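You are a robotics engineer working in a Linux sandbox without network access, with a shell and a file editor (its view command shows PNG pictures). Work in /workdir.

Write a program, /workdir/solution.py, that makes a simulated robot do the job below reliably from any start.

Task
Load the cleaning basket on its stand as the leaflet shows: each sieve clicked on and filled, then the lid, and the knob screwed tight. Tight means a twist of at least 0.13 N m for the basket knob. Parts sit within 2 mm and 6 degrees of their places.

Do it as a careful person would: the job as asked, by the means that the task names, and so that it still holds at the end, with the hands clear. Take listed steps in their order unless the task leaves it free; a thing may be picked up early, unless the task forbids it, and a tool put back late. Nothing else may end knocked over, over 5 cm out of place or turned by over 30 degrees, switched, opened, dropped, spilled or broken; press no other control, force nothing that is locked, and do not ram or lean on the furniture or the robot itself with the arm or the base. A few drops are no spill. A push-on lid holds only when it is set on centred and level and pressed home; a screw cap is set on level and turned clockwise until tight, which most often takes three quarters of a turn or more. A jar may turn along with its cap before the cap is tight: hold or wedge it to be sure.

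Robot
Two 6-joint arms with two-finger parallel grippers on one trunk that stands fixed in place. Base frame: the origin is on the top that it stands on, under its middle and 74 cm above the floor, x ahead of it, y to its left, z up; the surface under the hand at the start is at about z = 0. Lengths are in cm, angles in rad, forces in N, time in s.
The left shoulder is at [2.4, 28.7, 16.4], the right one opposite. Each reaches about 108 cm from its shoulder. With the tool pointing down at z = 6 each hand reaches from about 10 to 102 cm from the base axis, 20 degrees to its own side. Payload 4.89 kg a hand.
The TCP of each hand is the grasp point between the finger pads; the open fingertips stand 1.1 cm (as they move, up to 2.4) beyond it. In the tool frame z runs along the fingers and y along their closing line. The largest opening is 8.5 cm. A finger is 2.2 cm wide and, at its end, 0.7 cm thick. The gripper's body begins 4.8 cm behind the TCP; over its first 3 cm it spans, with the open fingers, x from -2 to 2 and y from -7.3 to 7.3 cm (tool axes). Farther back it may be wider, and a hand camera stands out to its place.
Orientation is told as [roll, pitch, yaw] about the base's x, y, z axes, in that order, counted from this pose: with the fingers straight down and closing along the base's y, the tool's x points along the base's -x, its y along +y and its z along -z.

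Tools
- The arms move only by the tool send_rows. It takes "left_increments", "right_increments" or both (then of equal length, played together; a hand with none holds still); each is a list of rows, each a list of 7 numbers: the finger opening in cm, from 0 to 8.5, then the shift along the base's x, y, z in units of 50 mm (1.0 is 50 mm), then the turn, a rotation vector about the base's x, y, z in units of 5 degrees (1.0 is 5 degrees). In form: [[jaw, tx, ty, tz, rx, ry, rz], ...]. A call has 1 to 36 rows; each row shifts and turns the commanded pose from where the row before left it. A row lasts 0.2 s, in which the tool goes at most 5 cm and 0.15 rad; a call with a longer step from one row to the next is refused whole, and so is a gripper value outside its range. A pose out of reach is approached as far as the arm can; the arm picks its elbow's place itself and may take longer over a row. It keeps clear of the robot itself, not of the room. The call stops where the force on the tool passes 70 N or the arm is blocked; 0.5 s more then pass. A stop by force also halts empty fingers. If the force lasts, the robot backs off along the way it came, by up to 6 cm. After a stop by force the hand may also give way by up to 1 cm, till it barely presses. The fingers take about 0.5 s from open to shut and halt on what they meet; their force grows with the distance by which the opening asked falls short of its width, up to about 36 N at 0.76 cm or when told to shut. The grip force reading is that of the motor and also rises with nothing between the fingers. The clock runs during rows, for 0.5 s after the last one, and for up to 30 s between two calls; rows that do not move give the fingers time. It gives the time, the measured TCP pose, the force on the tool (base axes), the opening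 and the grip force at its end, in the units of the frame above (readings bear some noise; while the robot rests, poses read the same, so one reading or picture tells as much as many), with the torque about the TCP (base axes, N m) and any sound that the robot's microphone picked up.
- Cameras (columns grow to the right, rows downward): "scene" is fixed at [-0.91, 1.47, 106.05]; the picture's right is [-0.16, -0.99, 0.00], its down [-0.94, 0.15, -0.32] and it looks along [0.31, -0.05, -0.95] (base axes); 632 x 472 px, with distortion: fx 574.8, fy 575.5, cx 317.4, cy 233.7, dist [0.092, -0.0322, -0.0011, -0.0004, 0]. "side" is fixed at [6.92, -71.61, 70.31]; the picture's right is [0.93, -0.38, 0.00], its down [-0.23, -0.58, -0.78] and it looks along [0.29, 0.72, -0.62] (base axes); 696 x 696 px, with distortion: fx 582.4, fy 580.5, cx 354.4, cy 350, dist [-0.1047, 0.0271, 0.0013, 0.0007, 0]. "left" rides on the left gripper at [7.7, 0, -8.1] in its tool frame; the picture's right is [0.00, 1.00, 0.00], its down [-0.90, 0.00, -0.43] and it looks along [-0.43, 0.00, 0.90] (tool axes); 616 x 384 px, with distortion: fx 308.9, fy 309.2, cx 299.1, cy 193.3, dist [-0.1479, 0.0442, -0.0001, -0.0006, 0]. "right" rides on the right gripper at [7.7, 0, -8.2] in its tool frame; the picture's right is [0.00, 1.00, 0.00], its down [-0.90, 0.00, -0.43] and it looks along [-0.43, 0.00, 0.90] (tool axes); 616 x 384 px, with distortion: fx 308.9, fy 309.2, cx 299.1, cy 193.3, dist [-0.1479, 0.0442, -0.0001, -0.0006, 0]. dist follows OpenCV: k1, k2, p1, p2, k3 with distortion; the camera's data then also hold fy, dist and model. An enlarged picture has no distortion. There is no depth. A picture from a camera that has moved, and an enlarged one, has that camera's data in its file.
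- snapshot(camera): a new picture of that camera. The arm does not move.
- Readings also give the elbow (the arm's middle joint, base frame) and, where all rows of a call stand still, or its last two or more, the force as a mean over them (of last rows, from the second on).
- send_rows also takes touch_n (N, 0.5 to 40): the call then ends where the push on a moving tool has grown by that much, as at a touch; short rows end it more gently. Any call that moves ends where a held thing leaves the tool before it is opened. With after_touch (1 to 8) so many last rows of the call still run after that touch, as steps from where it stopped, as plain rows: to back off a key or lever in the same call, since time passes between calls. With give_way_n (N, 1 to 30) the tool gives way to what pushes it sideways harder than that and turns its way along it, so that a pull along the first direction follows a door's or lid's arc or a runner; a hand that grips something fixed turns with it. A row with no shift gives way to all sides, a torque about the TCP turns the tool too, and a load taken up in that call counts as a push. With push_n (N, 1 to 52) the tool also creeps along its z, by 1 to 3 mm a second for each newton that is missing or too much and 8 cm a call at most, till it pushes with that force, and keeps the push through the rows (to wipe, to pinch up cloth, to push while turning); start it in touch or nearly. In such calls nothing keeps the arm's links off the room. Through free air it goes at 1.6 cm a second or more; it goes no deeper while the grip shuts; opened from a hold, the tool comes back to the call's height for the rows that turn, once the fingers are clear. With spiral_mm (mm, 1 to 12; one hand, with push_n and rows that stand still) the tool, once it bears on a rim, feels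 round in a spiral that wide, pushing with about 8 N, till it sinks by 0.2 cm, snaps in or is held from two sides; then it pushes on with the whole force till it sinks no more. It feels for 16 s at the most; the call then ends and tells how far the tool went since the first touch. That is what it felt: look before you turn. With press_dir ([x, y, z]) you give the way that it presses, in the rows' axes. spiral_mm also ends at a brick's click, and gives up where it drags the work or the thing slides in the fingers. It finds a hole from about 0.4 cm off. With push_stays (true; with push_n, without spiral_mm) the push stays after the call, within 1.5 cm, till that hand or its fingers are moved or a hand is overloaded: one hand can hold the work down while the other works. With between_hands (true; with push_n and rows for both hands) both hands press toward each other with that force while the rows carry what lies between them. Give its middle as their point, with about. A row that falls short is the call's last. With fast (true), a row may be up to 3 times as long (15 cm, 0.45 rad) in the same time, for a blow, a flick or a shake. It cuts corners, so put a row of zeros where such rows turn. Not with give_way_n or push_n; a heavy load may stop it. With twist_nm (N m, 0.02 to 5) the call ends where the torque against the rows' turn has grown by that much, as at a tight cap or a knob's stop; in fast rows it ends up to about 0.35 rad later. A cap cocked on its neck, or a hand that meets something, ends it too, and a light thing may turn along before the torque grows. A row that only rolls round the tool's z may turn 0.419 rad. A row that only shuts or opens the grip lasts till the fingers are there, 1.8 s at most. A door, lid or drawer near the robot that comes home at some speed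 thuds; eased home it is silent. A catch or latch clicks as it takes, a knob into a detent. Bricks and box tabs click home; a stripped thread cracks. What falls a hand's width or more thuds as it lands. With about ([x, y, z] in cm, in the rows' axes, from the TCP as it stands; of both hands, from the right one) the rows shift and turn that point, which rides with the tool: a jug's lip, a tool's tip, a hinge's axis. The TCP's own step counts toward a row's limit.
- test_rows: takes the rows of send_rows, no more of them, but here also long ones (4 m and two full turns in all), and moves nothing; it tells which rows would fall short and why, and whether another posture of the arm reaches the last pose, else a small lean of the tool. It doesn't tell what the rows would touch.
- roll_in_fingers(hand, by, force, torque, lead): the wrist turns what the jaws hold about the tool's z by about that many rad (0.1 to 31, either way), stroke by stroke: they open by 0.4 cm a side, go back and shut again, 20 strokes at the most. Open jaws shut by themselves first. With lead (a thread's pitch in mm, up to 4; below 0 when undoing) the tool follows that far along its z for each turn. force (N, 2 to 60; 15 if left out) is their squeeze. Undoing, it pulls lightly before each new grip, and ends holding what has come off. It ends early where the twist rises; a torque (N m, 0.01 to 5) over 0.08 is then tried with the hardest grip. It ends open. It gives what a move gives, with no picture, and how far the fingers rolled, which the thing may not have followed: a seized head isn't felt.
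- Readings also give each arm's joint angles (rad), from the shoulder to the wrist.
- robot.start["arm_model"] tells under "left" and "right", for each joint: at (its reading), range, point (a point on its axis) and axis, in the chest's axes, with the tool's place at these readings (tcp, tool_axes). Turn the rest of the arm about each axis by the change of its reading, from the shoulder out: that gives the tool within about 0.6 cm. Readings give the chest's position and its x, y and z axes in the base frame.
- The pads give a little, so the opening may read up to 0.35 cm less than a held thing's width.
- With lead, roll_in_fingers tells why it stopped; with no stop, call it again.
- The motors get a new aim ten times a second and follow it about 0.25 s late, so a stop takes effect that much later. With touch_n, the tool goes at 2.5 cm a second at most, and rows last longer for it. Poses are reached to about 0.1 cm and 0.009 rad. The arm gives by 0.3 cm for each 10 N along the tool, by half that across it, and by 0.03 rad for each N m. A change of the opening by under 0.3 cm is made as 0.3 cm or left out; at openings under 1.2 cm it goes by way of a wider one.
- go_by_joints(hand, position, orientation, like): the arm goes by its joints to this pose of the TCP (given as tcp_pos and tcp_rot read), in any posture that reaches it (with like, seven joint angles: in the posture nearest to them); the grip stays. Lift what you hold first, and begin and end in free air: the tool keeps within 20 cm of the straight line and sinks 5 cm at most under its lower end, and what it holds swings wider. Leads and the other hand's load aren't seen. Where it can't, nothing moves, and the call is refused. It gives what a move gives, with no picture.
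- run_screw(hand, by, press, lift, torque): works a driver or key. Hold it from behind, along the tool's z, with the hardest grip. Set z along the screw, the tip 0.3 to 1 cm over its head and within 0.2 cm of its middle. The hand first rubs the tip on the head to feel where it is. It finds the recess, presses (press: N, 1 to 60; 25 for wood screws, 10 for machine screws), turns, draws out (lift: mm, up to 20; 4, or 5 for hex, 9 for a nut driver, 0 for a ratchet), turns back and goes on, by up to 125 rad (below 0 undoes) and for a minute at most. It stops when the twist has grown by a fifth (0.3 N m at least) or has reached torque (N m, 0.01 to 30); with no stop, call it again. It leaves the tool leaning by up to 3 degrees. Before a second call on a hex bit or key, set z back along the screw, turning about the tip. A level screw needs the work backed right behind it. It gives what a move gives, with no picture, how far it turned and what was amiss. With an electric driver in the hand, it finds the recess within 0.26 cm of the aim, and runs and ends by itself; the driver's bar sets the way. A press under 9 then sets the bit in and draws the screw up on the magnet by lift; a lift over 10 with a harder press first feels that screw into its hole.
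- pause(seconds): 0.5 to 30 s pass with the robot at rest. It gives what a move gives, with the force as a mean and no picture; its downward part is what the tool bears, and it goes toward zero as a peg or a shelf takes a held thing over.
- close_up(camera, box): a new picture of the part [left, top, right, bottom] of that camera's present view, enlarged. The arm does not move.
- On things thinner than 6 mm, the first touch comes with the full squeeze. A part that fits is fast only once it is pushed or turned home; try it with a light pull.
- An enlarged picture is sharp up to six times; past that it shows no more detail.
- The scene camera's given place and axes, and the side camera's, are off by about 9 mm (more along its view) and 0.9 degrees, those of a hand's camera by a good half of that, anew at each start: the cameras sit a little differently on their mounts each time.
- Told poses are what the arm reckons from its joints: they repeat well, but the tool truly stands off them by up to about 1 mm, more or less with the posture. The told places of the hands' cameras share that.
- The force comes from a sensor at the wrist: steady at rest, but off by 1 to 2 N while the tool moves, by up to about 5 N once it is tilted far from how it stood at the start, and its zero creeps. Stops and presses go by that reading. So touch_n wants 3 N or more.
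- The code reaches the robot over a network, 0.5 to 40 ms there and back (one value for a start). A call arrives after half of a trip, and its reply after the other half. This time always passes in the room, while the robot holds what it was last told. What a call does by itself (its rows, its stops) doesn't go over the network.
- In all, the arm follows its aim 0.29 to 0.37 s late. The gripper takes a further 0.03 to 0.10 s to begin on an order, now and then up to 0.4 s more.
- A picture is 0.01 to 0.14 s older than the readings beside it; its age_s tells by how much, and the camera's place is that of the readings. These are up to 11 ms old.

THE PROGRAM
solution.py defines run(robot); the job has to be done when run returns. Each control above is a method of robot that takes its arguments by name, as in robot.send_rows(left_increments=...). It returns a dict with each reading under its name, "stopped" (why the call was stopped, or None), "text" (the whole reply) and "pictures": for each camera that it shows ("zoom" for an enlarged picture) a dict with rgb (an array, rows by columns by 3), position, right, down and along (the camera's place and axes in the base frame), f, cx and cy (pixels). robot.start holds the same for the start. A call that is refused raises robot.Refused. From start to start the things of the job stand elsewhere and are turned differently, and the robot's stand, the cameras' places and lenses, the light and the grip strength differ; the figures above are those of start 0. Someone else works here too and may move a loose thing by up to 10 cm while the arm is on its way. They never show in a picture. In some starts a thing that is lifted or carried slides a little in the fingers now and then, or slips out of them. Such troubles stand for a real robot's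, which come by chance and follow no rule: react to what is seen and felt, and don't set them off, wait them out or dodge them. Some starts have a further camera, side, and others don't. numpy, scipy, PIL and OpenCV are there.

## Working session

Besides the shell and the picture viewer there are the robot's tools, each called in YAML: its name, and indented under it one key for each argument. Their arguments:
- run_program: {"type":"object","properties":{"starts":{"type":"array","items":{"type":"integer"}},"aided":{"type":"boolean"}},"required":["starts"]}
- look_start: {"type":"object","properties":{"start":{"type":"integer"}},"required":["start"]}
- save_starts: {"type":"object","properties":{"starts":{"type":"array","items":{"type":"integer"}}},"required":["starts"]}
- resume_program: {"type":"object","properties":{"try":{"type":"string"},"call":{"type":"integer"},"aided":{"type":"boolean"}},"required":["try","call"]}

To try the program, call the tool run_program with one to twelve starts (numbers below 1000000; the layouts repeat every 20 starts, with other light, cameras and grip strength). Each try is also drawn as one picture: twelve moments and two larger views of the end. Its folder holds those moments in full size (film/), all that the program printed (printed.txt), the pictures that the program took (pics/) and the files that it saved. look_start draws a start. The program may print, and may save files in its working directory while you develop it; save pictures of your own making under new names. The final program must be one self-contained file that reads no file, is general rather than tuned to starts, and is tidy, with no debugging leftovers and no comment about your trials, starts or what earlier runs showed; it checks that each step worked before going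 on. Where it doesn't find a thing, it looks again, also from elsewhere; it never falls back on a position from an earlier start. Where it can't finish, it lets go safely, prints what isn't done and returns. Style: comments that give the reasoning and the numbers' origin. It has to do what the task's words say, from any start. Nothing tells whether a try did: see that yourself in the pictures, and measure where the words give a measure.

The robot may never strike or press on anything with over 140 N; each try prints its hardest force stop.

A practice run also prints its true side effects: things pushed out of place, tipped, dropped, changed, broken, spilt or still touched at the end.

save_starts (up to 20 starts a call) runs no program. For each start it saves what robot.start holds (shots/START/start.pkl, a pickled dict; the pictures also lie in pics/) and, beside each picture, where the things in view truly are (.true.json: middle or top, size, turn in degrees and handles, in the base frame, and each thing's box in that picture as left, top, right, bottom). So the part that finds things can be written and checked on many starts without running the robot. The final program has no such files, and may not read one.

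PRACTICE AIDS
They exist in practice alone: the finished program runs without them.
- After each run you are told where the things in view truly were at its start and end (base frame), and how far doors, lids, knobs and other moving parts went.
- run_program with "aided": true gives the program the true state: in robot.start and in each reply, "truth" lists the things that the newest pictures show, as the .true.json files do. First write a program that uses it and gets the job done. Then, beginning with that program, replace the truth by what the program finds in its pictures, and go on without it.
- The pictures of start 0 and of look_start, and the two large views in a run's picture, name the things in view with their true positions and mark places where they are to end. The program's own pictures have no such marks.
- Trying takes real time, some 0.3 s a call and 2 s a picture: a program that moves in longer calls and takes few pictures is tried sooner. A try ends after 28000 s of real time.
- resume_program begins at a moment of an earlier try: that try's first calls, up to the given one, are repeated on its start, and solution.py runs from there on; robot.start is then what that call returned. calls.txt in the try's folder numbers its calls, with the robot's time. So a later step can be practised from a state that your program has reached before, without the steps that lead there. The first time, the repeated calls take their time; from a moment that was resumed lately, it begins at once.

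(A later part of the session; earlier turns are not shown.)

```bash
cd /workdir && cat src/f_hand* src/g_bench* src/h_grip*
```

```text
# ---------------------------------------------------------------------- arms

class Setback(Exception):
    """A step went wrong in a way that a fresh attempt may put right."""


class Rig:
    """The robot, its latest readings and what it has heard."""

    def __init__(self, robot):
        self.robot = robot
        self.readings = dict(robot.start)
        self.heard = ''

    def call(self, name, **arguments):
        reply = getattr(self.robot, name)(**arguments)
        self.readings.update(reply)
        self.heard += f" {reply.get('heard') or ''}"
        return reply

    @property
    def clicked(self):
        """Whether a sieve was heard to snap on, and not to pop off since."""
        return self.heard.rfind('snap') > self.heard.rfind('pop')


def told_pose(picture):
    """A camera's place and axes as told with its picture."""
    u, _, vt = np.linalg.svd(np.array([picture['right'], picture['down'], picture['along']], float))
    return np.array(picture['position'], float), u @ vt


class Hand:
    """One arm with its gripper and its camera."""

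    STEP, TWIST = 4.5, 0.14  # per row; the robot allows 5 cm and 0.15 rad
    CRUISE = 17.0            # at this height the tips pass over the full basket, even leaning

    def __init__(self, rig, side):
        self.rig, self.side = rig, side
        self.sign = 1 if side == 'left' else -1
        self.jaw = 8.5
        self.rest = Pose(np.array([36.0, 34.0 * self.sign, 28.0]))
        # To pass a part on, the hands lie level and face each other, their closing lines crossed.
        # Straight across the robot both wrists would be singular, so they meet on a slant.
        self.meeting = Pose(np.array([32.0, -14.0, 24.0]), -np.pi / 3 + np.pi / 2 * (side == 'left'),
                            lean_of(-self.sign * heading(-np.pi / 3)))
        self.plain = rig.robot.start['pictures'][side]
        origin, axes = told_pose(self.plain)
        self.eye = (origin - self.pos) @ self.axes  # the camera in the tool frame
        self.eye_axes = axes @ self.axes
        self.stand = None  # each arm has its own small errors, so its own reckoning of it

    def read(self, name):
        return np.array(self.rig.readings[f'{self.side}_{name}'], float)

    @property
    def pos(self):
        return self.read('tcp_pos')

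    @property
    def axes(self):
        return Rotation.from_euler('xyz', self.read('tcp_rot')).as_matrix() @ tool_axes(0)

    @property
    def pose(self):
        lean = lean_of(-self.axes[:, 2])
        back = turn(-lean) @ self.axes[:, 0]
        middle = self.easy_yaw(self.pos)
        return Pose(self.pos, middle + wrap(np.arctan2(-back[1], -back[0]) - middle), lean)

    @property
    def width(self):
        return float(self.read('grip_width'))

    def easy_yaw(self, place):
        """The yaw at which the wrist is mid-range: the bearing from the shoulder."""
        return float(np.arctan2(place[1] - 28.7 * self.sign, max(place[0] - 2.4, 3.0)))

    def row(self, shift=LEVEL, twist=LEVEL):
        return [float(self.jaw), *(float(value) / 5 for value in shift),
                *(float(np.degrees(value)) / 5 for value in twist)]

    def rows(self, poses, step=STEP, twist=TWIST):
        """Rows that lead from the measured pose through the given ones."""
        rows = []
        for start, end in zip([self.pose, *poses], poses):
            leg = end.place - start.place
            first, last = np.r_[start.yaw, start.lean], np.r_[end.yaw, end.lean]
            count = int(np.ceil(max(np.linalg.norm(leg) / step, np.linalg.norm(last - first) / twist)))
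            frames = [tool_axes(angles[0], angles[1:]) for angles in np.linspace(first, last, count + 1)]
            rows += [self.row(leg / count, Rotation.from_matrix(b @ a.T).as_rotvec())
                     for a, b in zip(frames, frames[1:])]
        return rows

    def send(self, rows, **options):
        for first in range(0, len(rows), 36):
            reply = self.rig.call('send_rows', **{f'{self.side}_increments': rows[first:first + 36]},
                                  **options)
            if reply['stopped']:
                break
        return reply

    def reaches(self, poses):
        """Whether the arm can follow these poses, and keeps off the other hand at its rest; nothing moves."""
        if any(apart(pose.place, self.rest.place * [1, -1, 1]) < 19 for pose in poses):  # a hand and a camera wide
            return False
        reply = self.rig.robot.test_rows(**{f'{self.side}_increments': self.rows(poses, 30.0, 0.8)})
        return f'{self.side} hand would fall short' not in reply

    def go(self, *poses, step=STEP):
        """Move through free air, and come to rest so that a picture is sharp."""
        stopped = self.send(self.rows(poses, step) + [self.row()])['stopped']
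        if np.linalg.norm(self.read('contact_force')) > 12:  # far more than the sensor errs by
            raise Setback(f'the {self.side} hand is touching something')
        if not stopped and 0.3 < np.linalg.norm(self.pos - poses[-1].place) < 2.5:
            # Rows count from the commanded pose, which a push leaves deeper than the real one.
            stopped = self.send(self.rows(poses[-1:]) + [self.row()])['stopped']
        if stopped or np.linalg.norm(self.pos - poses[-1].place) > 0.6:
            raise Setback(f"the {self.side} hand did not arrive ({stopped or 'out of reach'})")

    def gate(self, height):
        """A place in the open at which the arm can turn its hand any way."""
        return np.array([28.0, 10.0 * self.sign, height])

    def route(self, goal):
        """Poses that take the empty hand over everything to a goal.  A leaning hand
        comes and goes along its fingers, as near its shoulder the arm has no other way."""
        here, there = self.pose.clear(self.CRUISE), goal.clear(self.CRUISE)
        if apart(here.place, there.place) < 8 and not (here.leaning or goal.leaning):
            return [here, there, goal]
        gate = self.gate(min(here.place[2], there.place[2]))
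        return [here, *([here.at(gate)] if here.leaning else []), goal.at(gate), there, goal]

    def travel(self, goal):
        self.go(*self.route(goal))

    def withdraw(self):
        """Get the empty hand up and clear from wherever it is."""
        force = self.read('contact_force')
        if np.linalg.norm(force) > 8:  # first give way to what it presses on
            self.send([self.row(2 * force / np.linalg.norm(force)), self.row()])
        self.send(self.rows([self.pose.clear(self.CRUISE)]) + [self.row()])
        if self.pos[2] < self.CRUISE - 1:
            self.feel(self.pose.at(self.gate(self.CRUISE + 5)), 2.0, 10)

    def settle(self, goal):
        """Work off the millimetre by which a move misses its goal."""
        for _ in range(3):
            miss = goal.place - self.pos
            if np.abs(miss).max() < 0.05:  # the joints stick by about this much
                break
            self.send([self.row(0.7 * miss)])

    def feel(self, goal, step, force):
        """Move to a goal but stop at a touch; tells by how much it fell short."""
        stopped = self.send(self.rows([goal], step) + [self.row()], touch_n=force)['stopped']
        short = float(np.linalg.norm(goal.place - self.pos))
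        return short if stopped or short > 0.3 else 0.0

    def grip(self, opening):
        self.jaw = opening
        self.send([self.row()] * 2)

    def view(self, picture):
        return View(picture, self.pos + self.axes @ self.eye, self.eye_axes @ self.axes.T,
                    (self.pos, self.axes, self.width))

    def look(self, place=None, half=None):
        """A view from this hand's camera, enlarged to `half` about a place if given."""
        if place is not None:
            lens = self.view(self.plain)
            middle, reach = lens.project(place), half * lens.scale(place)
            low = np.clip(middle - reach, 0, lens.size - 8)
            high = np.clip(middle + reach, low + 8, lens.size)
            if np.max((high - low) / lens.size) < 0.9:
                box = [int(value) for value in (*low, *high)]
                return self.view(self.rig.call('close_up', camera=self.side, box=box)['pictures']['zoom'])
        return self.view(self.rig.call('snapshot', camera=self.side)['pictures'][self.side])

    def calibrate(self, guess):
        """Find how the camera really sits on the hand, and where the stand is.

        The stand is fixed, so it must come out at one place from every pose.
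        Turning the hand brings out the camera's offset, and changing the height
        and the side its tilt.  Returns the bearing of the stand's screws."""
        sights = []
        self.travel(Pose(guess + 20 * UP))
        for offset, yaw in (((0, 0, 20), 0), ((3, 7, 14), 0), ((3, -7, 14), 0),
                            ((0, 0, 9), -1.2), ((0, 0, 9), 1.2), ((0, 0, 9), 0)):
            self.go(Pose(guess + offset, yaw))
            view = self.look(guess + UP, 6.5 if sights else 8.0)
            stand = measure([view], STAND, guess, 2.0 if sights else 3.5, 1.8, tilt=0.02)
            if stand.match > 0.5:
                sights.append((self.pos, self.axes, view.axes @ (stand.base - view.origin)))
                guess = at_height(stand.base, 0) if len(sights) == 1 else guess
            elif not sights:
                break
        if len(sights) < 5:
            raise Setback(f'the {self.side} camera did not make out the stand')

        def misses(x):
            axes = turn(x[3:6]) @ self.eye_axes
            off = [tcp + tool @ (self.eye + x[:3] + local @ axes) - at_height(x[6:], 0)
                   for tcp, tool, local in sights]
            # A sight is good to 0.03 cm; a mount is off by about 0.7 cm and 0.01 rad.
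            return np.r_[np.concatenate(off) / 0.03, x[:3] / 0.7, x[3:6] / 0.01]

        x = least_squares(misses, np.r_[np.zeros(6), guess[:2]], loss='soft_l1').x
        trace('calibrated', self.side, x, np.abs(misses(x)[:-6].reshape(-1, 3)).max(0) * 0.03)
        self.eye, self.eye_axes = self.eye + x[:3], turn(x[3:6]) @ self.eye_axes
        stand = measure([self.look(guess + UP, 6.5)], STAND, at_height(x[6:], 0), 0.5, 0.2)
        if stand.match < 0.5 or apart(stand.base, x[6:]) > 0.15:
            raise Setback(f'the {self.side} camera did not agree with itself')
        self.stand = at_height(x[6:], 0)
        return stand.bearing


# --------------------------------------------------------------------- bench

class Bench:
    """What is known of the table: its loose parts, its bare ground, and the basket."""

    CELL = 0.4
    # The stretch of table that the two arms can work on.
    GRID = np.stack([*np.meshgrid(np.arange(3, 59, CELL), np.arange(-50, 50, CELL), indexing='ij'),
                     np.zeros((140, 250))], -1)

    def __init__(self):
        self.loose = []
        self.basket = []   # the stand, then all that is on it
        self.posts = []    # of the board, from which a part was taken
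        self.unclear = []  # places where something showed that was no level part
        self.bare = np.zeros(self.GRID.shape[:2], bool)

    @property
    def stand(self):
        return self.basket[0].base

    @property
    def top(self):
        return max(thing.base[2] + thing.kind.height for thing in self.basket)

    @property
    def discs(self):
        return [thing for thing in self.basket if thing.kind in DISCS]

    def holds(self, place):
        """Whether a place is in or over the basket."""
        return apart(place, self.stand) < RED.radius and place[2] > 2

    def within(self, place):
        """Whether a hand may go over a place: the leaflet leans from 21 cm behind the stand."""
        return place[0] < self.stand[0] + 20 and abs(place[1] - self.stand[1]) < 45

    def lacks(self, kind):
        """Whether a part of this kind is neither in the basket nor known to lie somewhere."""
        return sum(thing.kind == kind for thing in self.loose + self.basket) < (3 if kind in THREEFOLD else 1)

    def under(self, thing, margin):
        """The cells that a thing covers."""
        return np.linalg.norm((self.GRID - thing.base)[..., :2], axis=-1) < thing.kind.radius + margin

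    def note(self, thing):
        """Take in a part that was seen; it replaces what was thought to lie there."""
        self.loose = [known for known in self.loose if apart(known.base, thing.base) > 1.5
                      or abs(known.base[2] - thing.base[2]) > 0.4 and known.kind != thing.kind] + [thing]

    def forget(self, thing):
        self.loose = [known for known in self.loose if known is not thing]

    def look(self, hand, place=None, half=None):
        """A hand's view, with what the basket hides of the table marked as unseen."""
        view = hand.look(place, half)
        if place is None or not self.holds(place):
            view.screens = [disc.base + rise * UP for disc in self.discs for rise in (0, disc.kind.circles[0][1])]
        return view

    def survey(self, hand):
        """Note the level parts and the bare ground that a hand sees from where it is."""
        wide = self.look(hand)
        flat = wide.sample(wide.project(self.GRID), cv2.GaussianBlur(wide.img, (0, 0), 0.8))
        # The table's own mottling stays under 17 levels from cell to cell.
        smooth = cv2.morphologyEx(flat, cv2.MORPH_GRADIENT, np.ones((3, 3))).max(-1) < 17
        self.bare = np.where(wide.sees(self.GRID), smooth, self.bare)
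        middle = at_height(hand.pos + [8, 0, 0], 0)
        # Small parts lie on the table or on the posts of a board, 1.6 cm up.
        for kinds, height, depth in ((DISCS, 0.3, 0.5), (SMALL, 0.9, 1.1)):
            spots = sorted((found for kind in kinds if kind != YELLOW
                            for found in detect([wide], kind.circles, middle + height * UP, 30, 0.15, 0.24)),
                           key=lambda found: -found[0])
            for thing in [thing for thing in self.loose if thing.kind in kinds and thing.tilt < 0.1]:
                in_view = wide.sees(square(thing.base, 1, thing.kind.radius)).all()
                if in_view and not any(apart(spot, thing.base) < 1.2 for _, spot in spots):
                    self.forget(thing)
            done = [thing.base for thing in self.loose]
            for score, spot in spots:
                if not self.within(spot - [3, 0, 0]) or any(apart(spot, place) < 1.6 for place in done) or any(
                        apart(spot, thing.base) < 5.4 for thing in self.loose + self.basket
                        if thing.kind.radius > 4):
                    continue
                view = self.look(hand, spot + UP, kinds[0].radius + 1.3)
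                thing = recognise(view, kinds, spot, 1.2, depth)
                done.append(spot)
                # A level part shows two thirds of its edges or more, a tilted one about a third.
                if is_clear([view], thing, 0.6) and apart(thing.base, self.stand) > 5:
                    self.note(thing)
                    done.append(thing.base)
                elif thing.match > 0.25 and self.within(spot) and all(apart(spot, place) > 4 for place in self.unclear):
                    self.unclear.append(at_height(spot, 0))
        trace('survey', hand.side, [(t.kind.name, t.base.round(1).tolist()) for t in self.loose], len(self.unclear))

    def free_spots(self, thing):
        """Places on the table with room for a part and the fingers, nearest first."""
        bare = self.bare.copy()
        for other in self.loose + self.basket:
            bare &= ~self.under(other, 0.5)
        room = distance_transform_edt(np.pad(bare, 1))[1:-1, 1:-1] * self.CELL
        spots = self.GRID[::4, ::4][room[::4, ::4] > max(thing.kind.radius + 0.8, 3.6)]
        # The hand needs 13 cm from the basket's axis, whichever way it is turned.
        return sorted((spot for spot in spots if apart(spot, self.stand) > 13.5 and self.within(spot + [4, 0, 0])),
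                      key=lambda spot: apart(spot, thing.base))

    def obstacles(self, but):
        """All that is known but one part, as upright cylinders: x, y, radius, top."""
        found = [(2.0, 0.0, 6.0, 100.0)]  # the robot's own trunk, with the bracket on its front
        for thing in self.loose + self.basket + self.posts:
            (x, y, z), kind = thing.base, thing.kind
            if thing is but:
                continue
            if kind.pegs:
                found.append((x, y, 0.84, z + kind.height))
                found += [(x + dx, y + dy, 0.4, z + 2.1) for dx, dy, _ in 5.3 * heading(np.arange(48) * np.pi / 24)]
                found += [(x + dx, y + dy, kind.pegs[0], z + kind.pegs[1])
                          for dx, dy, _ in SEAT_RADIUS * heading(thing.bearing + THIRD * np.arange(3))]
            elif kind in (STAND, LID):
                found += [(x, y, kind.radius, z + (1.0 if kind == STAND else 0.3)), (x, y, 1.3, z + kind.height)]
            else:
                found.append((x, y, kind.radius, z + kind.height + kind.radius * np.sin(thing.tilt)))
        posts = [thing.base[:2] for thing in self.loose if thing.on_post] + [post.base[:2] for post in self.posts]
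        if len(posts) > 4 and (but is None or but.base[2] < 0.8):
            # The edge of the board, which is 0.8 cm thick and reaches 3 cm beyond its posts.
            middle, size, angle = cv2.minAreaRect(np.float32(posts))
            corners = cv2.boxPoints((middle, np.add(size, 5.0), angle))
            found += [(x, y, 0.5, 0.8) for x, y in np.linspace(corners, np.roll(corners, 1, 0), 40).reshape(-1, 2)]
        return np.array(found)


def clearance(pose, opening, obstacles):
    """The least gap between the hand at a pose and the obstacles."""
    half, reach = opening / 2, tip_reach(opening)
    # The hand as balls in the tool frame: tips, fingers, links, body, camera.
    balls = np.array([(x, side * y, z, radius) for side in (1, -1) for x, y, z, radius in (
        (0.7, half + 0.35, reach - 0.4, 0.42), (-0.7, half + 0.35, reach - 0.4, 0.42),
        (0, half + 0.35, reach - 0.4, 0.42), (0, half + 0.7, 0.1, 1.0), (0, half + 1.7, -2.2, 1.8),
        (0, 4.8, -6.3, 2.4), (0, 0, -8.5, 3.9), (0, 0, -13, 4.2), (8.3, 0, -10, 3.2))])
    middles = pose.place + balls[:, :3] @ pose.axes.T
    aside = np.linalg.norm(middles[:, None, :2] - obstacles[:, :2], axis=-1) - obstacles[:, 2]
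    over = middles[:, None, 2] - obstacles[:, 3]
    return float((np.hypot(np.maximum(aside, 0), np.maximum(over, 0)) - balls[:, 3:]).min())


# --------------------------------------------------------------------- grips

class Grip(NamedTuple):
    """One way to take a part."""
    yaw: float
    pitch: float  # lean against the part's axis, about the closing line, the camera's side up
    width: float
    leeway: float = 0.25  # by which the shut fingers may miss that width

    @property
    def opening(self):
        return self.width + 0.95

    def pose(self, thing):
        """The tool's pose for this grip."""
        pose = Pose(LEVEL, self.yaw, thing.tipped + self.pitch * heading(self.yaw + np.pi / 2))
        # A leaning pad holds near its low corner, which then reaches little deeper.
        reach = tip_reach(self.width)
        tips = pose.axes @ [-0.7 * np.sign(self.pitch), 0, reach]
        place = thing.base + turn(thing.tipped) @ UP * thing.kind.tips - tips
        lowest = min((pose.axes @ [x, y, reach])[2] for x in (-1.1, 1.1) for y in (-self.width / 2, self.width / 2))
        return pose.at(place).above(0.04 - lowest)  # tips that shut on the table would jam

    def serves(self, kind):
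        """Whether the part can go straight into the basket in this grip."""
        return self.pitch == 0 and self.width == kind.width

    def bother(self, thing):
        """What speaks against this grip: the need for a second one, an uncertain hold,
        and a finger at the low edge of a tilted part, where the ground stops it."""
        return (abs(self.pitch) + 3 * (not self.serves(thing.kind)) + 4 * self.leeway
                + 8 * abs(thing.tipped @ heading(self.yaw)))


def grips_for(thing):
    """All the grips that suit a part.  Near its own shoulder an arm can only reach
    the table with the tool leaning, and only at some yaws."""
    kind, yaws = thing.kind, np.arange(-2.4, 2.5, 0.2)
    ways = [(yaw, kind.width) for yaw in yaws]
    if kind == CASE:
        # Between its lugs the pads fit on its 3.2 cm ring within 0.35 rad of square.
        # At any other yaw they meet the lugs' corners and turn it as they shut.
        ways = [(thing.bearing + half_turns * np.pi + off, width) for half_turns in range(-3, 2)
                for off, width in ((np.pi / 2, kind.width), (0, 3.2), (-0.25, 3.2), (0.25, 3.2))]
        ways += [(yaw, 4.05, 1.0) for yaw in yaws]
    grips = []
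    for yaw, *hold in [way for way in ways if abs(way[0]) < 2.5]:
        upright = -thing.tipped @ heading(yaw + np.pi / 2)
        pitches = [0, 0.25, 0.45, 0.6, 0.8] + ([upright / 2, upright] if abs(upright) > 0.2 else [])
        grips += [Grip(yaw, pitch, *hold) for pitch in pitches if abs(pitch - upright) < 0.85]
    return grips


def bring(hand, thing, place, yaw, bearing=None):
    """The pose near a yaw that has the held part level at a place, and at a bearing
    if one is given; and the part as it will then be."""
    pose = hand.pose
    spin = yaw - pose.yaw
    if bearing is not None:
        spin += wrap(bearing - thing.bearing - spin, 2 * np.pi / thing.kind.folds)
    change = turn(spin * UP) @ turn(-thing.lean if thing.tilt > 0.04 else LEVEL)
    lean = lean_of(change @ -hand.axes[:, 2])
    return (Pose(place + change @ (pose.place - thing.base), pose.yaw + spin,
                 lean if np.linalg.norm(lean) > 0.02 else LEVEL),
            Thing(thing.kind, place, LEVEL, thing.bearing + spin))


def lookouts(place, height, yaw, pitch=0.0):
    """Two poses, 12 cm apart, from which the camera has a place in view clear of the fingers."""
    side = heading(yaw + np.pi / 2)
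    middle = Pose(place + 2.5 * heading(yaw), yaw, pitch * side).clear(height)
    return [middle.at(middle.place + 6 * side), middle.at(middle.place - 6 * side)]
```

```bash
cd /workdir && cat src/i_work*
```

```text
# ------------------------------------------------------------------ handling

class Seat(NamedTuple):
    """Where a part goes in the basket."""
    offset: np.ndarray     # of its underside from the foot of the stand
    entry: float           # height, over the seat, of the pin, peg or ring that takes it
    slack: float           # how far over the seat it may be let go
    bearing: float = None  # how it is turned there; None for a plain round part
    yaw: float = 0.0       # of the tool


class Unfinished(Exception):
    """A step failed in every attempt."""


class Worker:
    """Finds, takes, carries and sets down parts, with one hand at a time."""

    HOVER = 6.0  # the hand looks from this far back, where the camera has the part in full view
    LOW = 5.0    # a carried part passes over all that lies on the table at this height
    ATTEMPTS = 12

    def __init__(self, robot):
        self.rig = Rig(robot)
        self.left, self.right = Hand(self.rig, 'left'), Hand(self.rig, 'right')
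        self.bench = Bench()
        self.troubles = (Setback, robot.Refused)
        self.busy = [self.left, self.right]  # hands that are not parked
        self.held = None                     # the part in the fingers, as last known
        self.last = None                     # the part last sought or let go, as it then was
        self.failed = []                     # places and yaws of the grips tried since one worked
        self.attempt = 0                     # failed attempts at the present step so far

    # ---- keeping order

    def park(self, hand):
        hand.travel(hand.rest)
        self.busy.remove(hand)

    def use(self, hand):
        """One hand works at a time; the other waits at its side of the table."""
        for other in [other for other in self.busy if other is not hand]:
            self.park(other)
        self.busy = [hand]
        return hand

    def hands_for(self, place):
        """Both hands, the one on that side first."""
        return [self.left, self.right] if place[1] > self.bench.stand[1] / 2 else [self.right, self.left]

    def persist(self, what, step, *arguments):
        """Repeat a step until it has worked."""
        for self.attempt in range(self.ATTEMPTS):
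            try:
                trace('STEP', what, self.attempt)
                return step(*arguments)
            except self.troubles as trouble:
                print(f'{what}: {trouble}')
                trace('SETBACK', what, trouble)
                self.let_go()
        raise Unfinished(what)

    def let_go(self):
        """Put down what is still held, and lift the hand clear."""
        for hand in self.busy:
            try:
                if self.holds(hand):
                    self.set_aside(hand)
            except self.troubles as trouble:
                print(f'putting down the {self.held.kind.name}: {trouble}')
                if self.holds(hand):
                    hand.feel(hand.pose.at(hand.pos - self.held.base[2] * UP), 0.4, 5)
            self.last, self.held = self.held or self.last, None
            hand.grip(max(hand.jaw, min(hand.width + 0.6, 8.5)))
            hand.withdraw()

    # ---- looking

    def overview(self, hand, number):
        """Go to one of the places from which this hand's camera covers its side."""
        x, y, yaw = ((20, 20, 0), (30, 8, 0.5), (30, 32, 0), (22, 8, -0.5))[number % 4]
        self.use(hand).jaw = 8.5
        hand.travel(Pose(np.array([x, y * hand.sign, 36.0]), yaw * hand.sign))

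    def survey(self, hand, number=0):
        self.overview(hand, number)
        self.bench.survey(hand)

    def two_views(self, hand, poses, place, half):
        """Looks from both sides, which tell a part's height and lean as well as its place."""
        hand.jaw, views = 8.5, []
        for pose in poses:
            close_by = apart(hand.pos, place) < 7 and not hand.pose.leaning and not pose.leaning
            hand.go(*([pose] if views or close_by else hand.route(pose)))
            views.append(self.bench.look(hand, place + UP / 2, half))
        return views

    def rummage(self, kind, place):
        """Look for a part that fell near a place, however it lies."""
        hand = self.use(self.hands_for(place)[0])
        for yaw, pitch in (((0, 0.7, -0.7)[self.attempt % 3], 0), (-0.6 * hand.sign, 0.45), (-0.9 * hand.sign, 0.8)):
            poses = lookouts(place, hand.CRUISE, yaw, pitch)
            if hand.reaches(hand.route(poses[0]) + poses[1:]):
                views = self.two_views(hand, poses, place, kind.radius + 5.5)
                group = DISCS if kind in DISCS else SMALL
                others = [thing for thing in self.bench.loose + self.bench.basket if thing.kind in group]
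                thing = stray(views, kind, place, others)
                trace('stray', kind.name, thing.base, thing.lean, thing.match, merit(views, thing))
                # So wide a search always turns up something: on the board it matches by up to
                # 0.5, in the basket by less.  Rings are alike, so their colour has to agree too.
                least = 0.4 if self.bench.holds(thing.base) else 0.5
                if is_clear(views, thing, least) and (kind not in THREEFOLD or merit(views, thing) > least - 0.04):
                    self.bench.note(thing)
                return

    def searches(self, kind):
        """The looks that may turn up a part of this kind, the likeliest first."""
        bench = self.bench
        lost = self.last.base if self.last and self.last.kind == kind else None
        floor = [(self.rummage, kind, disc.base) for disc in bench.discs[-1:]]
        hands = self.hands_for(bench.stand if lost is None else lost)
        if lost is not None and apart(lost, bench.stand) < RED.radius + kind.radius:
            yield from floor
        yield self.survey, hands[0], 0
        if lost is not None:
            yield self.rummage, kind, at_height(lost, 0)
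        for number in range(1, 8):
            yield self.survey, hands[number % 2], number // 2
        yield from floor
        bench.unclear.sort(key=lambda place: apart(place, bench.stand if lost is None else lost))
        for place in bench.unclear[:12]:
            yield self.rummage, kind, place

    def find(self, kind):
        """A loose part of this kind.  All of them are tracked down first, as one that
        fell may be lying in the way."""
        for search, *arguments in self.searches(kind):
            if not self.bench.lacks(kind):
                break
            try:
                search(*arguments)
            except self.troubles as trouble:
                print(f'looking for a {kind.name}: {trouble}')
                self.let_go()
        things = [thing for thing in self.bench.loose if thing.kind == kind]
        if not things:
            raise Setback(f'no {kind.name} is to be seen')
        # One that lies on something else comes first; one that gave trouble may wait.
        things = [thing for thing in things if thing.base[2] > 2] or things
        things.sort(key=lambda thing: apart(thing.base, self.bench.stand))
        return things[self.attempt // 2 % len(things)]

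    # ---- taking

    def plan(self, thing):
        """The hand and the grip with which to take a part."""
        obstacles, costs = self.bench.obstacles(thing), []
        failed = np.array([yaw for place, yaw in self.failed if apart(place, thing.base) < 1])
        for grip in grips_for(thing):
            gap = clearance(grip.pose(thing), grip.opening, obstacles)
            # The hand's model errs on the large side, and the last of the way is felt,
            # so where nothing else has helped a tighter place is tried.
            if gap > -0.3 - 0.1 * self.attempt:
                # With no yaw the camera is on the robot's side, away from the leaflet;
                # after a failure other yaws give other sights and footholds.
                aim = 0.3 * abs(grip.yaw) + 2 * np.exp(-(wrap(grip.yaw - failed, np.pi) / 0.4) ** 2).sum()
                costs.append((aim + 2 * max(0, 1 - gap) - 20 * min(gap, 0) + grip.bother(thing), grip))
        for margin in (1.0, 0.3):  # of reach, so that a closer look can't spoil the grip
            for hand in self.hands_for(thing.base):
                self.use(hand)
                for cost, grip in sorted(costs):
                    pose, hand.jaw = grip.pose(thing), grip.opening
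                    beyond = pose.at(pose.back(-margin).place - [margin / 2, 0, 0])
                    if hand.reaches(hand.route(pose.back(self.HOVER)) + [pose, beyond]):
                        trace('plan', hand.side, np.array(grip), thing.base, thing.lean, 'gap', clearance(pose, grip.opening, obstacles), cost)
                        return hand, grip
        self.bench.forget(thing)
        raise Setback(f'no grip reaches the {thing.kind.name}')

    def take(self, thing):
        """Grip a loose part; returns the hand and its grip."""
        kind, bench, self.last = thing.kind, self.bench, thing
        hand, grip = self.plan(thing)
        self.failed.append((thing.base, grip.yaw))
        hand.travel(grip.pose(thing).back(self.HOVER))
        # It may have been moved while the arm was on its way.
        bench.forget(thing)
        view = bench.look(hand, thing.base + UP / 2, kind.radius + 1.8)
        seen = measure([view], kind, thing.base, 1.0, 0.5, thing.tipped, 0.15)
        trace('seen', kind.name, seen.base, seen.lean, seen.bearing, seen.match)
        if not is_clear([view], seen, 0.42):
            raise Setback(f'the {kind.name} is not where it was')
        bench.note(seen)
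        spin = wrap(seen.bearing - thing.bearing, np.pi) if kind == CASE and grip.leeway < 1 else 0
        grip = grip._replace(yaw=grip.yaw + spin)
        pose = grip.pose(seen)
        if (abs(spin) > 0.3 or np.linalg.norm(seen.lean - thing.lean) > 0.25
                or not hand.reaches([pose.back(4.0), pose.back(-0.2)])):
            raise Setback(f'the {kind.name} needs another grip')
        hand.go(pose.back(4.0))
        short = hand.feel(pose.back(0.5), 0.45, 5)
        short = short + 0.5 if short else hand.feel(pose, 0.12, 5)
        bench.forget(seen)
        if short > 0.35:
            raise Setback(f'the fingers met something above the {kind.name}')
        # The tips swing down as they shut, so they rise off whatever they have touched.
        hand.settle(pose.back(short + tip_reach(grip.width) - tip_reach(grip.opening) if short else 0))
        view = bench.look(hand, seen.base + UP / 2, kind.radius + 0.8)
        last = measure([view], kind, seen.base, 0.6, 0.2, seen.tipped)
        trace('last', last.base - seen.base, last.lean, last.match, 'short', short)
        if last.match < 0.33 or apart(last.base, seen.base) > 0.35:
            raise Setback(f'the {kind.name} is not between the fingers')
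        hand.grip(0)
        if abs(hand.width - grip.width) > grip.leeway:
            raise Setback(f'the fingers closed to {hand.width:.1f} cm on the {kind.name}')
        if seen.base[2] < 0.4:
            bench.bare |= bench.under(seen, 1.2)
        elif seen.on_post:
            bench.posts.append(Thing(POSTS[0], at_height(seen.base, POST_HEIGHT)))
        self.held, self.failed = seen, []
        return hand, grip

    def fetch(self, kind):
        """Get a part into a grip that serves, moving it into the open first if need be."""
        thing = self.find(kind)
        for _ in range(2):
            hand, grip = self.take(thing)
            if grip.serves(kind):
                return hand
            thing = self.set_aside(hand)
        raise Setback(f'no good grip on the {kind.name}')

    # ---- carrying

    def holds(self, hand):
        return self.held is not None and hand.width > self.held.kind.width / 2

    def shift(self, hand, places, yaw=None, bearing=None):
        """Carry the held part through places.  It is levelled and turned on the
        last leg if a yaw is given."""
        poses = [hand.pose.at(hand.pos + place - self.held.base) for place in places]
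        moved = replace(self.held, base=places[-1])
        if yaw is not None:
            poses[-1], moved = bring(hand, self.held, places[-1], yaw, bearing)
        before = hand.pos
        try:
            hand.go(*poses, step=3.0)
        except Setback:
            self.held = replace(self.held, base=self.held.base + hand.pos - before)
            raise
        self.held = moved

    def lift_off(self, hand):
        """Places through which the held part gets clear of what is round it."""
        bench, base, radius = self.bench, self.held.base, self.held.kind.radius
        droop = radius * np.sin(self.held.tilt)
        if bench.holds(base):
            return [at_height(base, max(bench.top + 0.8 + droop, base[2]))]
        way = [base + 0.6 * UP]
        distance, needed = apart(base, bench.stand), RED.radius + radius + 0.5
        if bench.discs and distance < needed:  # out from under the basket first
            way.append(at_height(bench.stand + (base - bench.stand) * needed / distance, way[0][2]))
        return way + [hand.pose.at(way[-1]).clear(self.LOW + droop).place]

    def way(self, start, goal):
        """Places on from a start to above a goal: low, and high only near the basket."""
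        wide = RED.radius + max(self.held.kind.radius + 2.5, 6.0)  # room for the part and the fingers
        near = [place for place in np.linspace(start, goal, 40) if apart(place, self.bench.stand) < wide]
        high = max(self.bench.top + 0.8 + self.held.kind.radius * np.sin(self.held.tilt), start[2])
        if not near:
            return [at_height(goal, start[2])]
        return [at_height(near[0], start[2]), at_height(near[0], high), at_height(goal, high)]

    def in_fingers(self, hand):
        """Measure the held part anew, as it may have slid; tells whether it showed well."""
        kind, guess = self.held.kind, self.held
        if not self.holds(hand):
            raise Setback(f'the {kind.name} slipped out')
        view = hand.look(guess.base + UP / 2, kind.radius + 1.3)
        seen = measure([view], kind, guess.base, 0.9, 0.7, guess.tipped, 0.2)
        trace('in_fingers', kind.name, seen.base - guess.base, seen.lean, wrap(seen.bearing - guess.bearing, 2 * np.pi / kind.folds), seen.match, hand.width)
        if kind == CASE and abs(hand.width - kind.width) < 0.2:
            seen.bearing = hand.pose.yaw + np.pi / 2  # the pads hold its lugs truer than a picture tells
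        self.held = seen if seen.match > 0.35 else guess
        return seen.match > 0.35

    def lower(self, hand, place, seat):
        """Let the held part down onto a place, feeling the way; tells whether it got there."""
        start, held = bring(hand, self.held, place + (seat.entry + 0.3) * UP, hand.pose.yaw, seat.bearing)
        if not hand.feel(start, 0.4, 5):
            hand.settle(start)
            # It is pressed 0.1 cm past its seat, which the arm's give takes up.
            hand.feel(start.at(start.place - (seat.entry + 0.4) * UP), 0.12, 6)
        self.held = replace(held, base=held.base + hand.pos - start.place)
        trace('lowered', self.held.kind.name, self.held.base - place, hand.read('contact_force'))
        if not self.holds(hand):
            raise Setback(f'the {held.kind.name} slipped out')
        return self.held.base[2] - place[2] < seat.slack

    def release(self, hand):
        """Open only a little, so as not to touch what is round it, and draw back."""
        self.last, self.held = self.held, None
        hand.grip(hand.width + 0.5)
        hand.go(hand.pose.back(self.HOVER))

    def set_aside(self, hand):
        """Put the held part on a free spot of the table where an upright hand can take it."""
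        self.shift(hand, self.lift_off(hand))
        self.in_fingers(hand)
        obstacles, yaw, tried = self.bench.obstacles(None), hand.pose.yaw, []
        for spot in self.bench.free_spots(self.held):
            if any(apart(spot, place) < 3 for place in tried):
                continue
            tried.append(spot)
            way = self.way(self.held.base, spot)
            there, thing = bring(hand, self.held, spot, yaw)
            upright = Pose(spot + [-1.0, 0, 1.7])
            if clearance(there, hand.width + 1, obstacles) < 0.3 or not hand.reaches(
                    [there.at(there.place + way[-1] - spot), there.back(-0.7), there.back(self.HOVER),
                     upright.back(self.HOVER), upright]):
                continue
            trace('spot', spot)
            self.shift(hand, way, yaw)
            if self.lower(hand, spot, Seat(LEVEL, 0.6, 0.8)):
                self.release(hand)
                self.bench.note(thing)
                return thing
            self.shift(hand, way[-1:])
        raise Setback('no free spot on the table')

    def turn_over(self, hand):
        """Pass the held part to the other hand, which takes it from its other face; returns that hand."""
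        self.shift(hand, self.lift_off(hand))
        self.in_fingers(hand)
        kind, other = self.held.kind, self.left if hand is self.right else self.right
        middle = (self.held.base + kind.height / 2 * UP - hand.pos) @ hand.axes  # in the tool frame
        # The two arms agree to 0.2 cm, so the tips go that far past the part.
        depth, meeting = tip_reach(kind.width) - kind.height / 2 - 0.2, hand.meeting
        try:
            hand.go(hand.pose.clear(meeting.place[2]), Pose(meeting.place, meeting.yaw),
                    meeting.at(meeting.place - meeting.axes @ middle), step=3.0)
            other.jaw = kind.width + 2
            other.go(other.meeting.back(depth + 3))
            if other.feel(other.meeting.back(depth), 0.4, 5):
                raise Setback('the hands touched each other')
            other.grip(0)
            trace('passed', other.width, other.read('contact_force'), hand.read('contact_force'), hand.width)
            if abs(other.width - kind.width) > 0.9:  # across its lugs a case is 0.7 cm narrower
                raise Setback(f'the {other.side} hand missed the {kind.name}')
            hand, other, kind, middle = other, hand, faces(kind)[not self.held.upturned], depth * UP
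        finally:
            self.busy = [hand]
            other.grip(kind.width + 2)
            other.go(other.pose.back(self.HOVER), other.rest)
            hand.go(hand.pose._replace(lean=LEVEL), step=3.0)
            self.held = Thing(kind, hand.pos + hand.axes @ middle - kind.height / 2 * UP)
        return hand

    def put(self, hand, seat):
        """Carry the held part to the basket and lower it onto its seat."""
        kind, place = self.held.kind, hand.stand + seat.offset
        way = self.lift_off(hand)
        way += self.way(way[-1], place)
        self.shift(hand, way, seat.yaw, seat.bearing)
        for _ in range(3):
            if not self.in_fingers(hand):
                raise Setback(f'the {kind.name} does not sit as it should in the fingers')
            if self.lower(hand, place, seat):
                return
            self.shift(hand, way[-1:])
        raise Setback(f'the {kind.name} would not go onto its seat')
```

```bash
cd /workdir && cat src/j_job*; cat build.sh final.sh lg.sh; cat dev.py dev_flip.py dev_drop.py dp.py; cat off.py
```

```text
# ----------------------------------------------------------------------- job

class Job(Worker):
    """The leaflet's steps."""

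    def __init__(self, robot):
        super().__init__(robot)
        self.tight = False

    def find_stand(self, hand):
        if self.bench.basket:
            self.use(hand).calibrate(self.bench.stand)
            return
        self.overview(hand, self.attempt)
        spots = detect([hand.look()], STAND.circles, np.array([28.0, 0, 0]), 24, 0.15, 0.2)
        if not spots:
            raise Setback('no stand in sight')
        # Where the best match has failed twice, the next best gets its turn.
        bearing = hand.calibrate(spots[self.attempt // 2 % len(spots)][1])
        self.bench.basket.append(Thing(STAND, hand.stand, LEVEL, bearing))

    def make_room(self):
        """Move parts off from where the basket will leave no room for a hand.  This only
        eases later steps, so it is given up at the third failure."""
        for thing in list(self.bench.loose if self.attempt < 3 else []):
            if not thing.kind.pegs and apart(thing.base, self.bench.stand) < 11.5:
                self.set_aside(self.take(thing)[0])

    def inspect(self, kind, seat):
        """The part as it lies at its seat, or None if it isn't there."""
        hand = self.busy[0]
        place = hand.stand + seat.offset
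        views = self.two_views(hand, lookouts(place, place[2] + 9, seat.yaw), place, kind.radius + 1.5)
        thing = measure(views, kind, place + 0.2 * UP, 0.5, 0.4, tilt=0.2)
        trace('inspect', kind.name, thing.base - place, thing.lean, thing.match, off_colour(views[0], thing), seat.bearing is not None and np.degrees(wrap(thing.bearing - seat.bearing, 2 * np.pi / kind.folds)))
        # The rim of the sieve below gives a missing lid a match of about 0.4.
        return thing if is_clear(views, thing, 0.55 if kind in DISCS else 0.35) else None

    def seated(self, kind, seat):
        """Whether the part sits within the task's 2 mm and 6 degrees.  Its height and turn
        are measured less truly than that, but a part that is not down is off by far more."""
        thing = self.inspect(kind, seat)
        if thing is None:
            return False
        self.bench.note(thing)
        turned = 0 if seat.bearing is None else wrap(thing.bearing - seat.bearing, 2 * np.pi / kind.folds)
        off = thing.base - self.busy[0].stand - seat.offset
        if np.hypot(*off[:2]) > 0.2 or abs(off[2]) > 0.27 or thing.tilt > 0.09 or abs(turned) > 0.12:
            return False
        self.bench.forget(thing)
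        self.bench.basket.append(thing)
        return True

    def vacant(self, kind, seats):
        """Those of the seats that a fresh look shows to lack their part."""
        self.bench.basket = [thing for thing in self.bench.basket if thing.kind != kind]
        return [seat for seat in seats if not self.seated(kind, seat)]

    def load(self, kind, *seats):
        """Get a part of this kind onto each of the seats."""
        for seat in self.vacant(kind, seats) if self.attempt else seats:
            hand = self.fetch(kind)
            self.put(hand, seat)
            self.release(hand)
            if not self.seated(kind, seat):
                raise Setback('it is not on its seat')
        # A part that fell, or the hand that fetched it out, may have jolted the others.
        if self.attempt and len(seats) > 1 and self.vacant(kind, seats):
            raise Setback('one was jolted off its seat')

    def mount(self, sieve, seat):
        """Set a sieve on, and press it home with the fingers on its hub either side of its pin."""
        self.load(sieve, seat)
        hand = self.busy[0]
        if not self.rig.clicked:
            shoulder = Pose(hand.stand + seat.offset + (2.45 + tip_reach(1.25)) * UP, hand.pose.yaw)
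            hand.jaw = 2.6
            hand.go(shoulder.back(2.2))
            hand.grip(1.25)
            hand.go(shoulder.back(0.3))
            hand.settle(shoulder.back(0.3))
            hand.feel(shoulder.back(-0.4), 0.1, 4)
            push = min(35 + 3 * self.attempt, 50)  # push fits take up to 30 N
            hand.send([hand.row()] * 10, push_n=push)
            # That bends the fingers in round the pin, so before they rise they are
            # relieved (the arm gives 0.03 cm a newton) and opened.
            hand.send([hand.row(0.03 * push * UP), hand.row()])
            hand.grip(2.6)
            hand.go(shoulder.back(4.0))
        if self.vacant(sieve, [seat]):
            raise Setback('it is not on its seat')
        if not self.rig.clicked:
            raise Setback('no click was heard')

    def screw(self, hand):
        """Turn the knob down its stud, stroke by stroke, until it is tight."""
        pitch, step, firm, zeros = 0.095, 0.4, 0, []
        middle = hand.easy_yaw(hand.stand)
        # The pads hold the knurl at this height all the way down the thread.
        around = Pose(hand.stand + 12.75 * UP, hand.pose.yaw)
        for _ in range(14):  # it needs about six turns, and a stroke makes three quarters of one
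            hand.grip(KNOB.width + 0.8)
            hand.go(around._replace(yaw=hand.pose.yaw))
            zeros.append(hand.read('wrist_torque')[2])
            hand.send([hand.row(twist=0.4 * UP)] * int((middle + 2.7 - hand.pose.yaw) / 0.4) + [hand.row()])
            hand.settle(around)
            zeros.append(hand.read('wrist_torque')[2])
            hand.grip(0)
            if abs(hand.width - KNOB.width) > 0.25:
                raise Setback('the knob is not on its stud')
            # The stud is part of the top sieve, and under a lasting twist the sieves creep
            # round on their pins.  So each step is quick, and the twist is read after it.
            while hand.pose.yaw - step > middle - 2.7:
                hand.send([hand.row(-pitch * step / (2 * np.pi) * UP, -step * UP)])
                twist = hand.read('wrist_torque')[2] - np.median(zeros)
                trace('twist', twist, float(np.median(zeros)), step)
                # 0.13 N m is asked for, and a reading is good to 0.015.
                firm += twist > 0.144
                if twist > 0.164 or firm == 2:
                    self.tight = True
                    return
                # On the lid the twist grows by 0.3 N m a radian.
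                step = float(np.clip((0.19 - twist) / 0.3, 0.15, 0.4))
        raise Setback('the knob does not get tight')

    def close(self, start, home):
        """Start the knob on its stud, unless it is there already, and screw it down."""
        hand = self.busy[0]
        if not self.tight:
            knob = self.inspect(KNOB, home) if self.attempt else None
            if knob and apart(knob.base, hand.stand) < 0.25 and knob.tilt < 0.15:
                hand.go(Pose(hand.stand + 18.0 * UP))
            else:
                hand = self.fetch(KNOB)
                self.put(hand, start)
                # Half a turn under a light push makes the thread take.
                hand.send([hand.row()] * 3, push_n=4)
                self.last, self.held = self.held, None
                count = int((hand.pose.yaw - hand.easy_yaw(hand.stand) + 2.7) / 0.4)
                hand.send([hand.row(-0.006 * UP, -0.4 * UP)] * count + [hand.row()])
            self.screw(hand)
            self.release(hand)
        if not self.seated(KNOB, home):
            raise Setback('it is not down on the lid')

    def work(self):
        for hand in (self.left, self.right):
            self.persist('finding the stand', self.find_stand, hand)
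            self.persist('looking round', self.survey, hand)
        screws = self.bench.basket[0].bearing
        # Each sieve, its part, and the height, entry and slack of that part's seats.
        layers = ((RED, CASE, 0.25, 1.15, 0.5), (YELLOW, BEZEL, 0.25, 0.95, 0.68), (BLUE, COVER, 0.3, 0.4, 0.7))
        for level, (sieve, part, floor, entry, slack) in enumerate(layers):
            self.persist('making room', self.make_room)
            # The stand is 2.2 cm high and a sieve adds 2.3.  The seats line up with the stand's
            # screws, but for the 0.012 rad by which the knob's twist will turn each joint back.
            seat = Seat((2.2 + 2.3 * level) * UP, 0.85, 0.45, screws + 0.012 * (level + 1))
            self.rig.heard = ''
            self.persist(f'clicking on the {sieve.name}', self.mount, sieve, seat)
            # The fingers have room only along the wall, and that is how a case's lugs go too.
            seats = [Seat(seat.offset + SEAT_RADIUS * heading(angle) + floor * UP, entry, slack,
                          angle + np.pi / 2 if part.marks else None, wrap(angle, np.pi))
                     for angle in self.bench.basket[-1].bearing + THIRD * np.arange(3)]
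            self.persist(f'putting in the {part.name}s', self.load, part, *seats)
        self.persist('setting on the lid', self.load, LID, Seat(9.1 * UP, 2.1, 0.5))
        self.persist('screwing on the knob', self.close, Seat(10.7 * UP, 0.5, 0.25), Seat(10.2 * UP, 0.0, 0.0))


def run(robot):
    job = Job(robot)
    try:
        job.work()
        print('The basket is loaded and its knob is tight.')
    except Unfinished as step:
        print(f'Not done: {step}, and the steps after it.')
    for hand in list(job.busy):
        try:
            job.park(hand)
        except job.troubles as trouble:
            print(f'The {hand.side} hand is not parked: {trouble}')
#!/bin/bash
# dev build: sources + logging hooks (+ further files)
cd /workdir; cat src/[a-y]_*.py dev.py "$@" > solution.py; python -m pyflakes solution.py 2>/dev/null | head; python -c "import ast;ast.parse(open('solution.py').read())"; wc -l solution.py
#!/bin/bash
# final build: sources without trace lines
cd /workdir; cat src/[a-y]_*.py | grep -vE '^\s*trace\(' > solution.py; python -c "import ast;ast.parse(open('solution.py').read())"; grep -c trace solution.py; wc -l solution.py; awk 'length>120' solution.py | wc -l
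#!/bin/bash
# log without rows, views, twists, recognise
grep -vE '^ *[0-9]+\.[0-9] +(\. |view |twist |recognise )' runs/$1/log.txt


# ---- development hooks (not part of the final program)
import pickle, time, sys
_LOG=open('log.txt','w'); _N=[0]; _RIG=[None]
np.set_printoptions(precision=3,suppress=True,linewidth=200)
def trace(*a):
    t=_RIG[0].readings.get('t') if _RIG[0] else 0
    _LOG.write(f'{t:6.1f} '+' '.join(f'{x:.3f}' if isinstance(x,float) else str(x) for x in a)+'\n'); _LOG.flush()
_call=Rig.call
def _c(self,name,**k):
    _RIG[0]=self; r=_call(self,name,**k)
    if name=='send_rows':
        for s in('left','right'):
            if s+'_increments' in k:
                extra=[l[:170] for l in r['text'].split('\n') if l and not l.startswith(('left_','right_','chest','t:','left joints','right joints'))]
                trace('   .',s[0],len(k[s+'_increments']),{a:b for a,b in k.items() if 'incr' not in a} or '',r[s+'_tcp_pos'],r[s+'_tcp_rot'],'F',r[s+'_contact_force'],'Tz',r[s+'_wrist_torque'][2],'w',r[s+'_grip_width'],r[s+'_grip_force'],extra or '')
    return r
Rig.call=_c
_vinit=View.__init__
def _v(self,picture,origin,axes,tool=None):
    _vinit(self,picture,origin,axes,tool); self.n=None
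    if _RIG[0] is not None and any(picture is p for p in _RIG[0].readings.get('pictures',{}).values()) and picture is not getattr(_v,'last',None) and not any(picture is p for p in _RIG[0].robot.start['pictures'].values()):
        _v.last=picture; _N[0]+=1; self.n=_N[0]; f=sys._getframe(1); names=[]
        while f and len(names)<5: names.append(f.f_code.co_name); f=f.f_back
        names=[n for n in names if n not in('view','look','<listcomp>','<genexpr>')][:1]
        d={k:v for k,v in picture.items() if k!='rgb'}; d['jpg']=cv2.imencode('.jpg',picture['rgb'][...,::-1],[1,96,cv2.IMWRITE_JPEG_SAMPLING_FACTOR,cv2.IMWRITE_JPEG_SAMPLING_FACTOR_444])[1]
        pickle.dump(dict(pic=d,origin=origin,axes=axes,tool=tool,truth=_RIG[0].readings.get('truth'),tag=names[0],note=getattr(trace,'note',''),t=_RIG[0].readings.get('t')),open(f'v{_N[0]:03d}.pkl','wb'))
        trace('   view',_N[0],names[0])
View.__init__=_v

# ---- development only: turn parts upside down and look at them
def _looks(self,thing,tag):
    kind=thing.kind; trace.note=(tag,kind.name,thing.base.tolist())
    hand=self.use(self.hands_for(thing.base)[0])
    y0=float(wrap(thing.bearing,np.pi)) if kind==CASE else 0.5
    for h,yaw in ((hand.CRUISE,0),(9,y0)):
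        poses=lookouts(thing.base,h,yaw)
        if hand.reaches(hand.route(poses[0])+poses[1:]) and (h>10 or min(clearance(p,8.5,self.bench.obstacles(None)) for p in poses)>0.5):
            self.two_views(hand,poses,thing.base,kind.radius+(5.5 if h>10 else 1.5))
    hand.jaw=kind.width+0.95
    for yaw in (y0-0.8,y0):
        p=Pose(thing.base+8.2*UP,yaw)
        if hand.reaches(hand.route(p)): hand.travel(p); hand.look(thing.base+UP/2,kind.radius+1.8)
    self.overview(hand,0); hand.look(thing.base+UP,kind.radius+1.3)
    trace.note=(tag+' take',kind.name,thing.base.tolist())
def _cycle(self,kind):
    hand=self.fetch(kind)
    for tag in ('down','up'):
        hand=self.turn_over(hand)
        trace.note=(tag+' held',kind.name)
        thing=self.set_aside(hand)
        _looks(self,thing,tag)
        if tag=='down':
            hand,grip=self.take(thing)
            if not grip.serves(kind): hand,grip=self.take(self.set_aside(hand))
    trace.note=''
    if kind==KNOB:
        hand=self.use(self.hands_for(thing.base)[0]); hand.jaw=3.6
        for yaw in (0,0.6*hand.sign,-0.6*hand.sign,-1.2*hand.sign):
            g=Grip(yaw,0.8,2.67); p=g.pose(thing)
            if hand.reaches(hand.route(p.back(5))+[p]) and clearance(p,3.6,self.bench.obstacles(thing))>0.3: break
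        hand.travel(p.back(5)); hand.feel(p,0.3,5); hand.grip(0); hand.go(p.at(p.place+3*UP))
        q=Pose(thing.base+5.5*UP,yaw,-0.35*heading(yaw+np.pi/2)); hand.go(q); hand.feel(q.at(q.place-4*UP),0.3,4); hand.grip(3.6); hand.go(hand.pose.back(6))
        _looks(self,thing,'side'); trace.note=''
def _work(self):
    for hand in (self.left, self.right):
        self.persist('finding the stand', self.find_stand, hand)
        self.persist('looking round', self.survey, hand)
    self.ATTEMPTS=2
    for kind in (COVER,BEZEL,CASE,KNOB):
        try: self.persist('flip '+kind.name,_cycle,self,kind)
        except Unfinished: pass
        trace.note=''
Job.work=_work

# ---- development only: drop parts on purpose
_rng=[None]
_shift=Worker.shift
def _s(self,hand,places,yaw=None,bearing=None):
    if _rng[0] is None: _rng[0]=np.random.default_rng(int(self.rig.robot.start['pictures']['scene']['rgb'].sum())%100000)
    name=self.held.kind.name
    if yaw is None or apart(places[-1],self.bench.stand)>5 or DROP.get(name,0)<=0 or apart(self.held.base,self.bench.stand)<3: return _shift(self,hand,places,yaw,bearing)
    DROP[name]-=1
    poses=[hand.pose.at(hand.pos+place-self.held.base) for place in places]
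    poses[-1],moved=bring(hand,self.held,places[-1],yaw,bearing)
    rows=hand.rows(poses,3.0)+[hand.row()]*2; i=int(_rng[0].integers(2,len(rows)-2))
    for r in rows[i:]: r[0]=min(hand.width+2.0,8.5)
    before=hand.pos; hand.send(rows[:i+2]); hand.grip(0)
    self.held=replace(self.held,base=self.held.base+hand.pos-before)
    trace('DROPPED',name,i,len(rows),self.held.base)
    raise Setback('dropped on purpose')
Worker.shift=_s
def _truth(self,kind):
    trace('   truth',[(t['centre'],t.get('tilt',0)) for t in self.rig.readings.get('truth') or [] if 'centre' in t and (kind.name.split()[0] if 'sieve' in kind.name else kind.name.split()[-1]) in t['name']])
_rum=Worker.rummage
def _r(self,kind,place):
    trace.note=(kind.name,place.tolist(),[(t.kind.name,t.base.tolist()) for t in self.bench.loose+self.bench.basket],[(d.kind.name,d.base.tolist()) for d in self.bench.discs])
    trace('RUMMAGE',kind.name,place)
    try: _rum(self,kind,place)
    finally: trace.note=''
    _truth(self,kind)
Worker.rummage=_r
_find=Worker.find
def _f(self,kind):
    try: thing=_find(self,kind); trace('found',kind.name,thing.base,thing.lean,thing.match); _truth(self,kind); return thing
    except Setback: raise Unfinished('lost '+kind.name)
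Worker.find=_f
Worker.ATTEMPTS=8
if SKIP:
    _load=Job.load
    Job.load=lambda self,kind,*seats: None if kind in THREEFOLD else _load(self,kind,*seats)
    def _stop(self,hand): hand.grip(3.5); self.release(hand); raise Unfinished('enough')
    Job.screw=_stop
DROP={'red sieve':2,'yellow sieve':2,'blue sieve':2,'gauze lid':2,'basket knob':2}; SKIP=True
import glob,pickle,time,sys,os
for f in sorted(glob.glob('/workdir/src/[a-y]_*.py')): exec(open(f).read())
from mont import mont
np.set_printoptions(precision=3,suppress=True,linewidth=200)
def trace(*a): print(*a)
def load(f):
    d=pickle.load(open(f,'rb')); p=dict(d['pic']); p['rgb']=cv2.imdecode(p['jpg'],1)[...,::-1].copy()
    v=View(p,d['origin'],d['axes'],d['tool']); v.d=d; v.f=f; v.note=d['note']; v.tag=d['tag']; v.truth=d['truth']; return v
def views(pat,note=None,tag=None):
    for f in sorted(glob.glob(f'/workdir/runs/{pat}/v*.pkl')):
        d=pickle.load(open(f,'rb'))
        if (note is None or d['note'] in note) and (tag is None or d['tag'] in tag): yield load(f)
def bgr(v,txt=None):
    im=v.rgb[...,::-1].copy(); cv2.putText(im,txt or v.f.split('runs/')[1][:-4]+' '+v.tag,(3,14),0,.5,(255,255,255),1); return im
def drawn(v,circles,base,lean=(0,0,0),im=None,col=(255,0,255)):
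    im=bgr(v) if im is None else im; P=outline(v,circles,base,lean)[0]@turn(lean).T+base
    for u,s in zip(v.project(P),v.sees(P)):
        if s: cv2.circle(im,(int(round(u[0])),int(round(u[1]))),1,col,-1)
    return im
```

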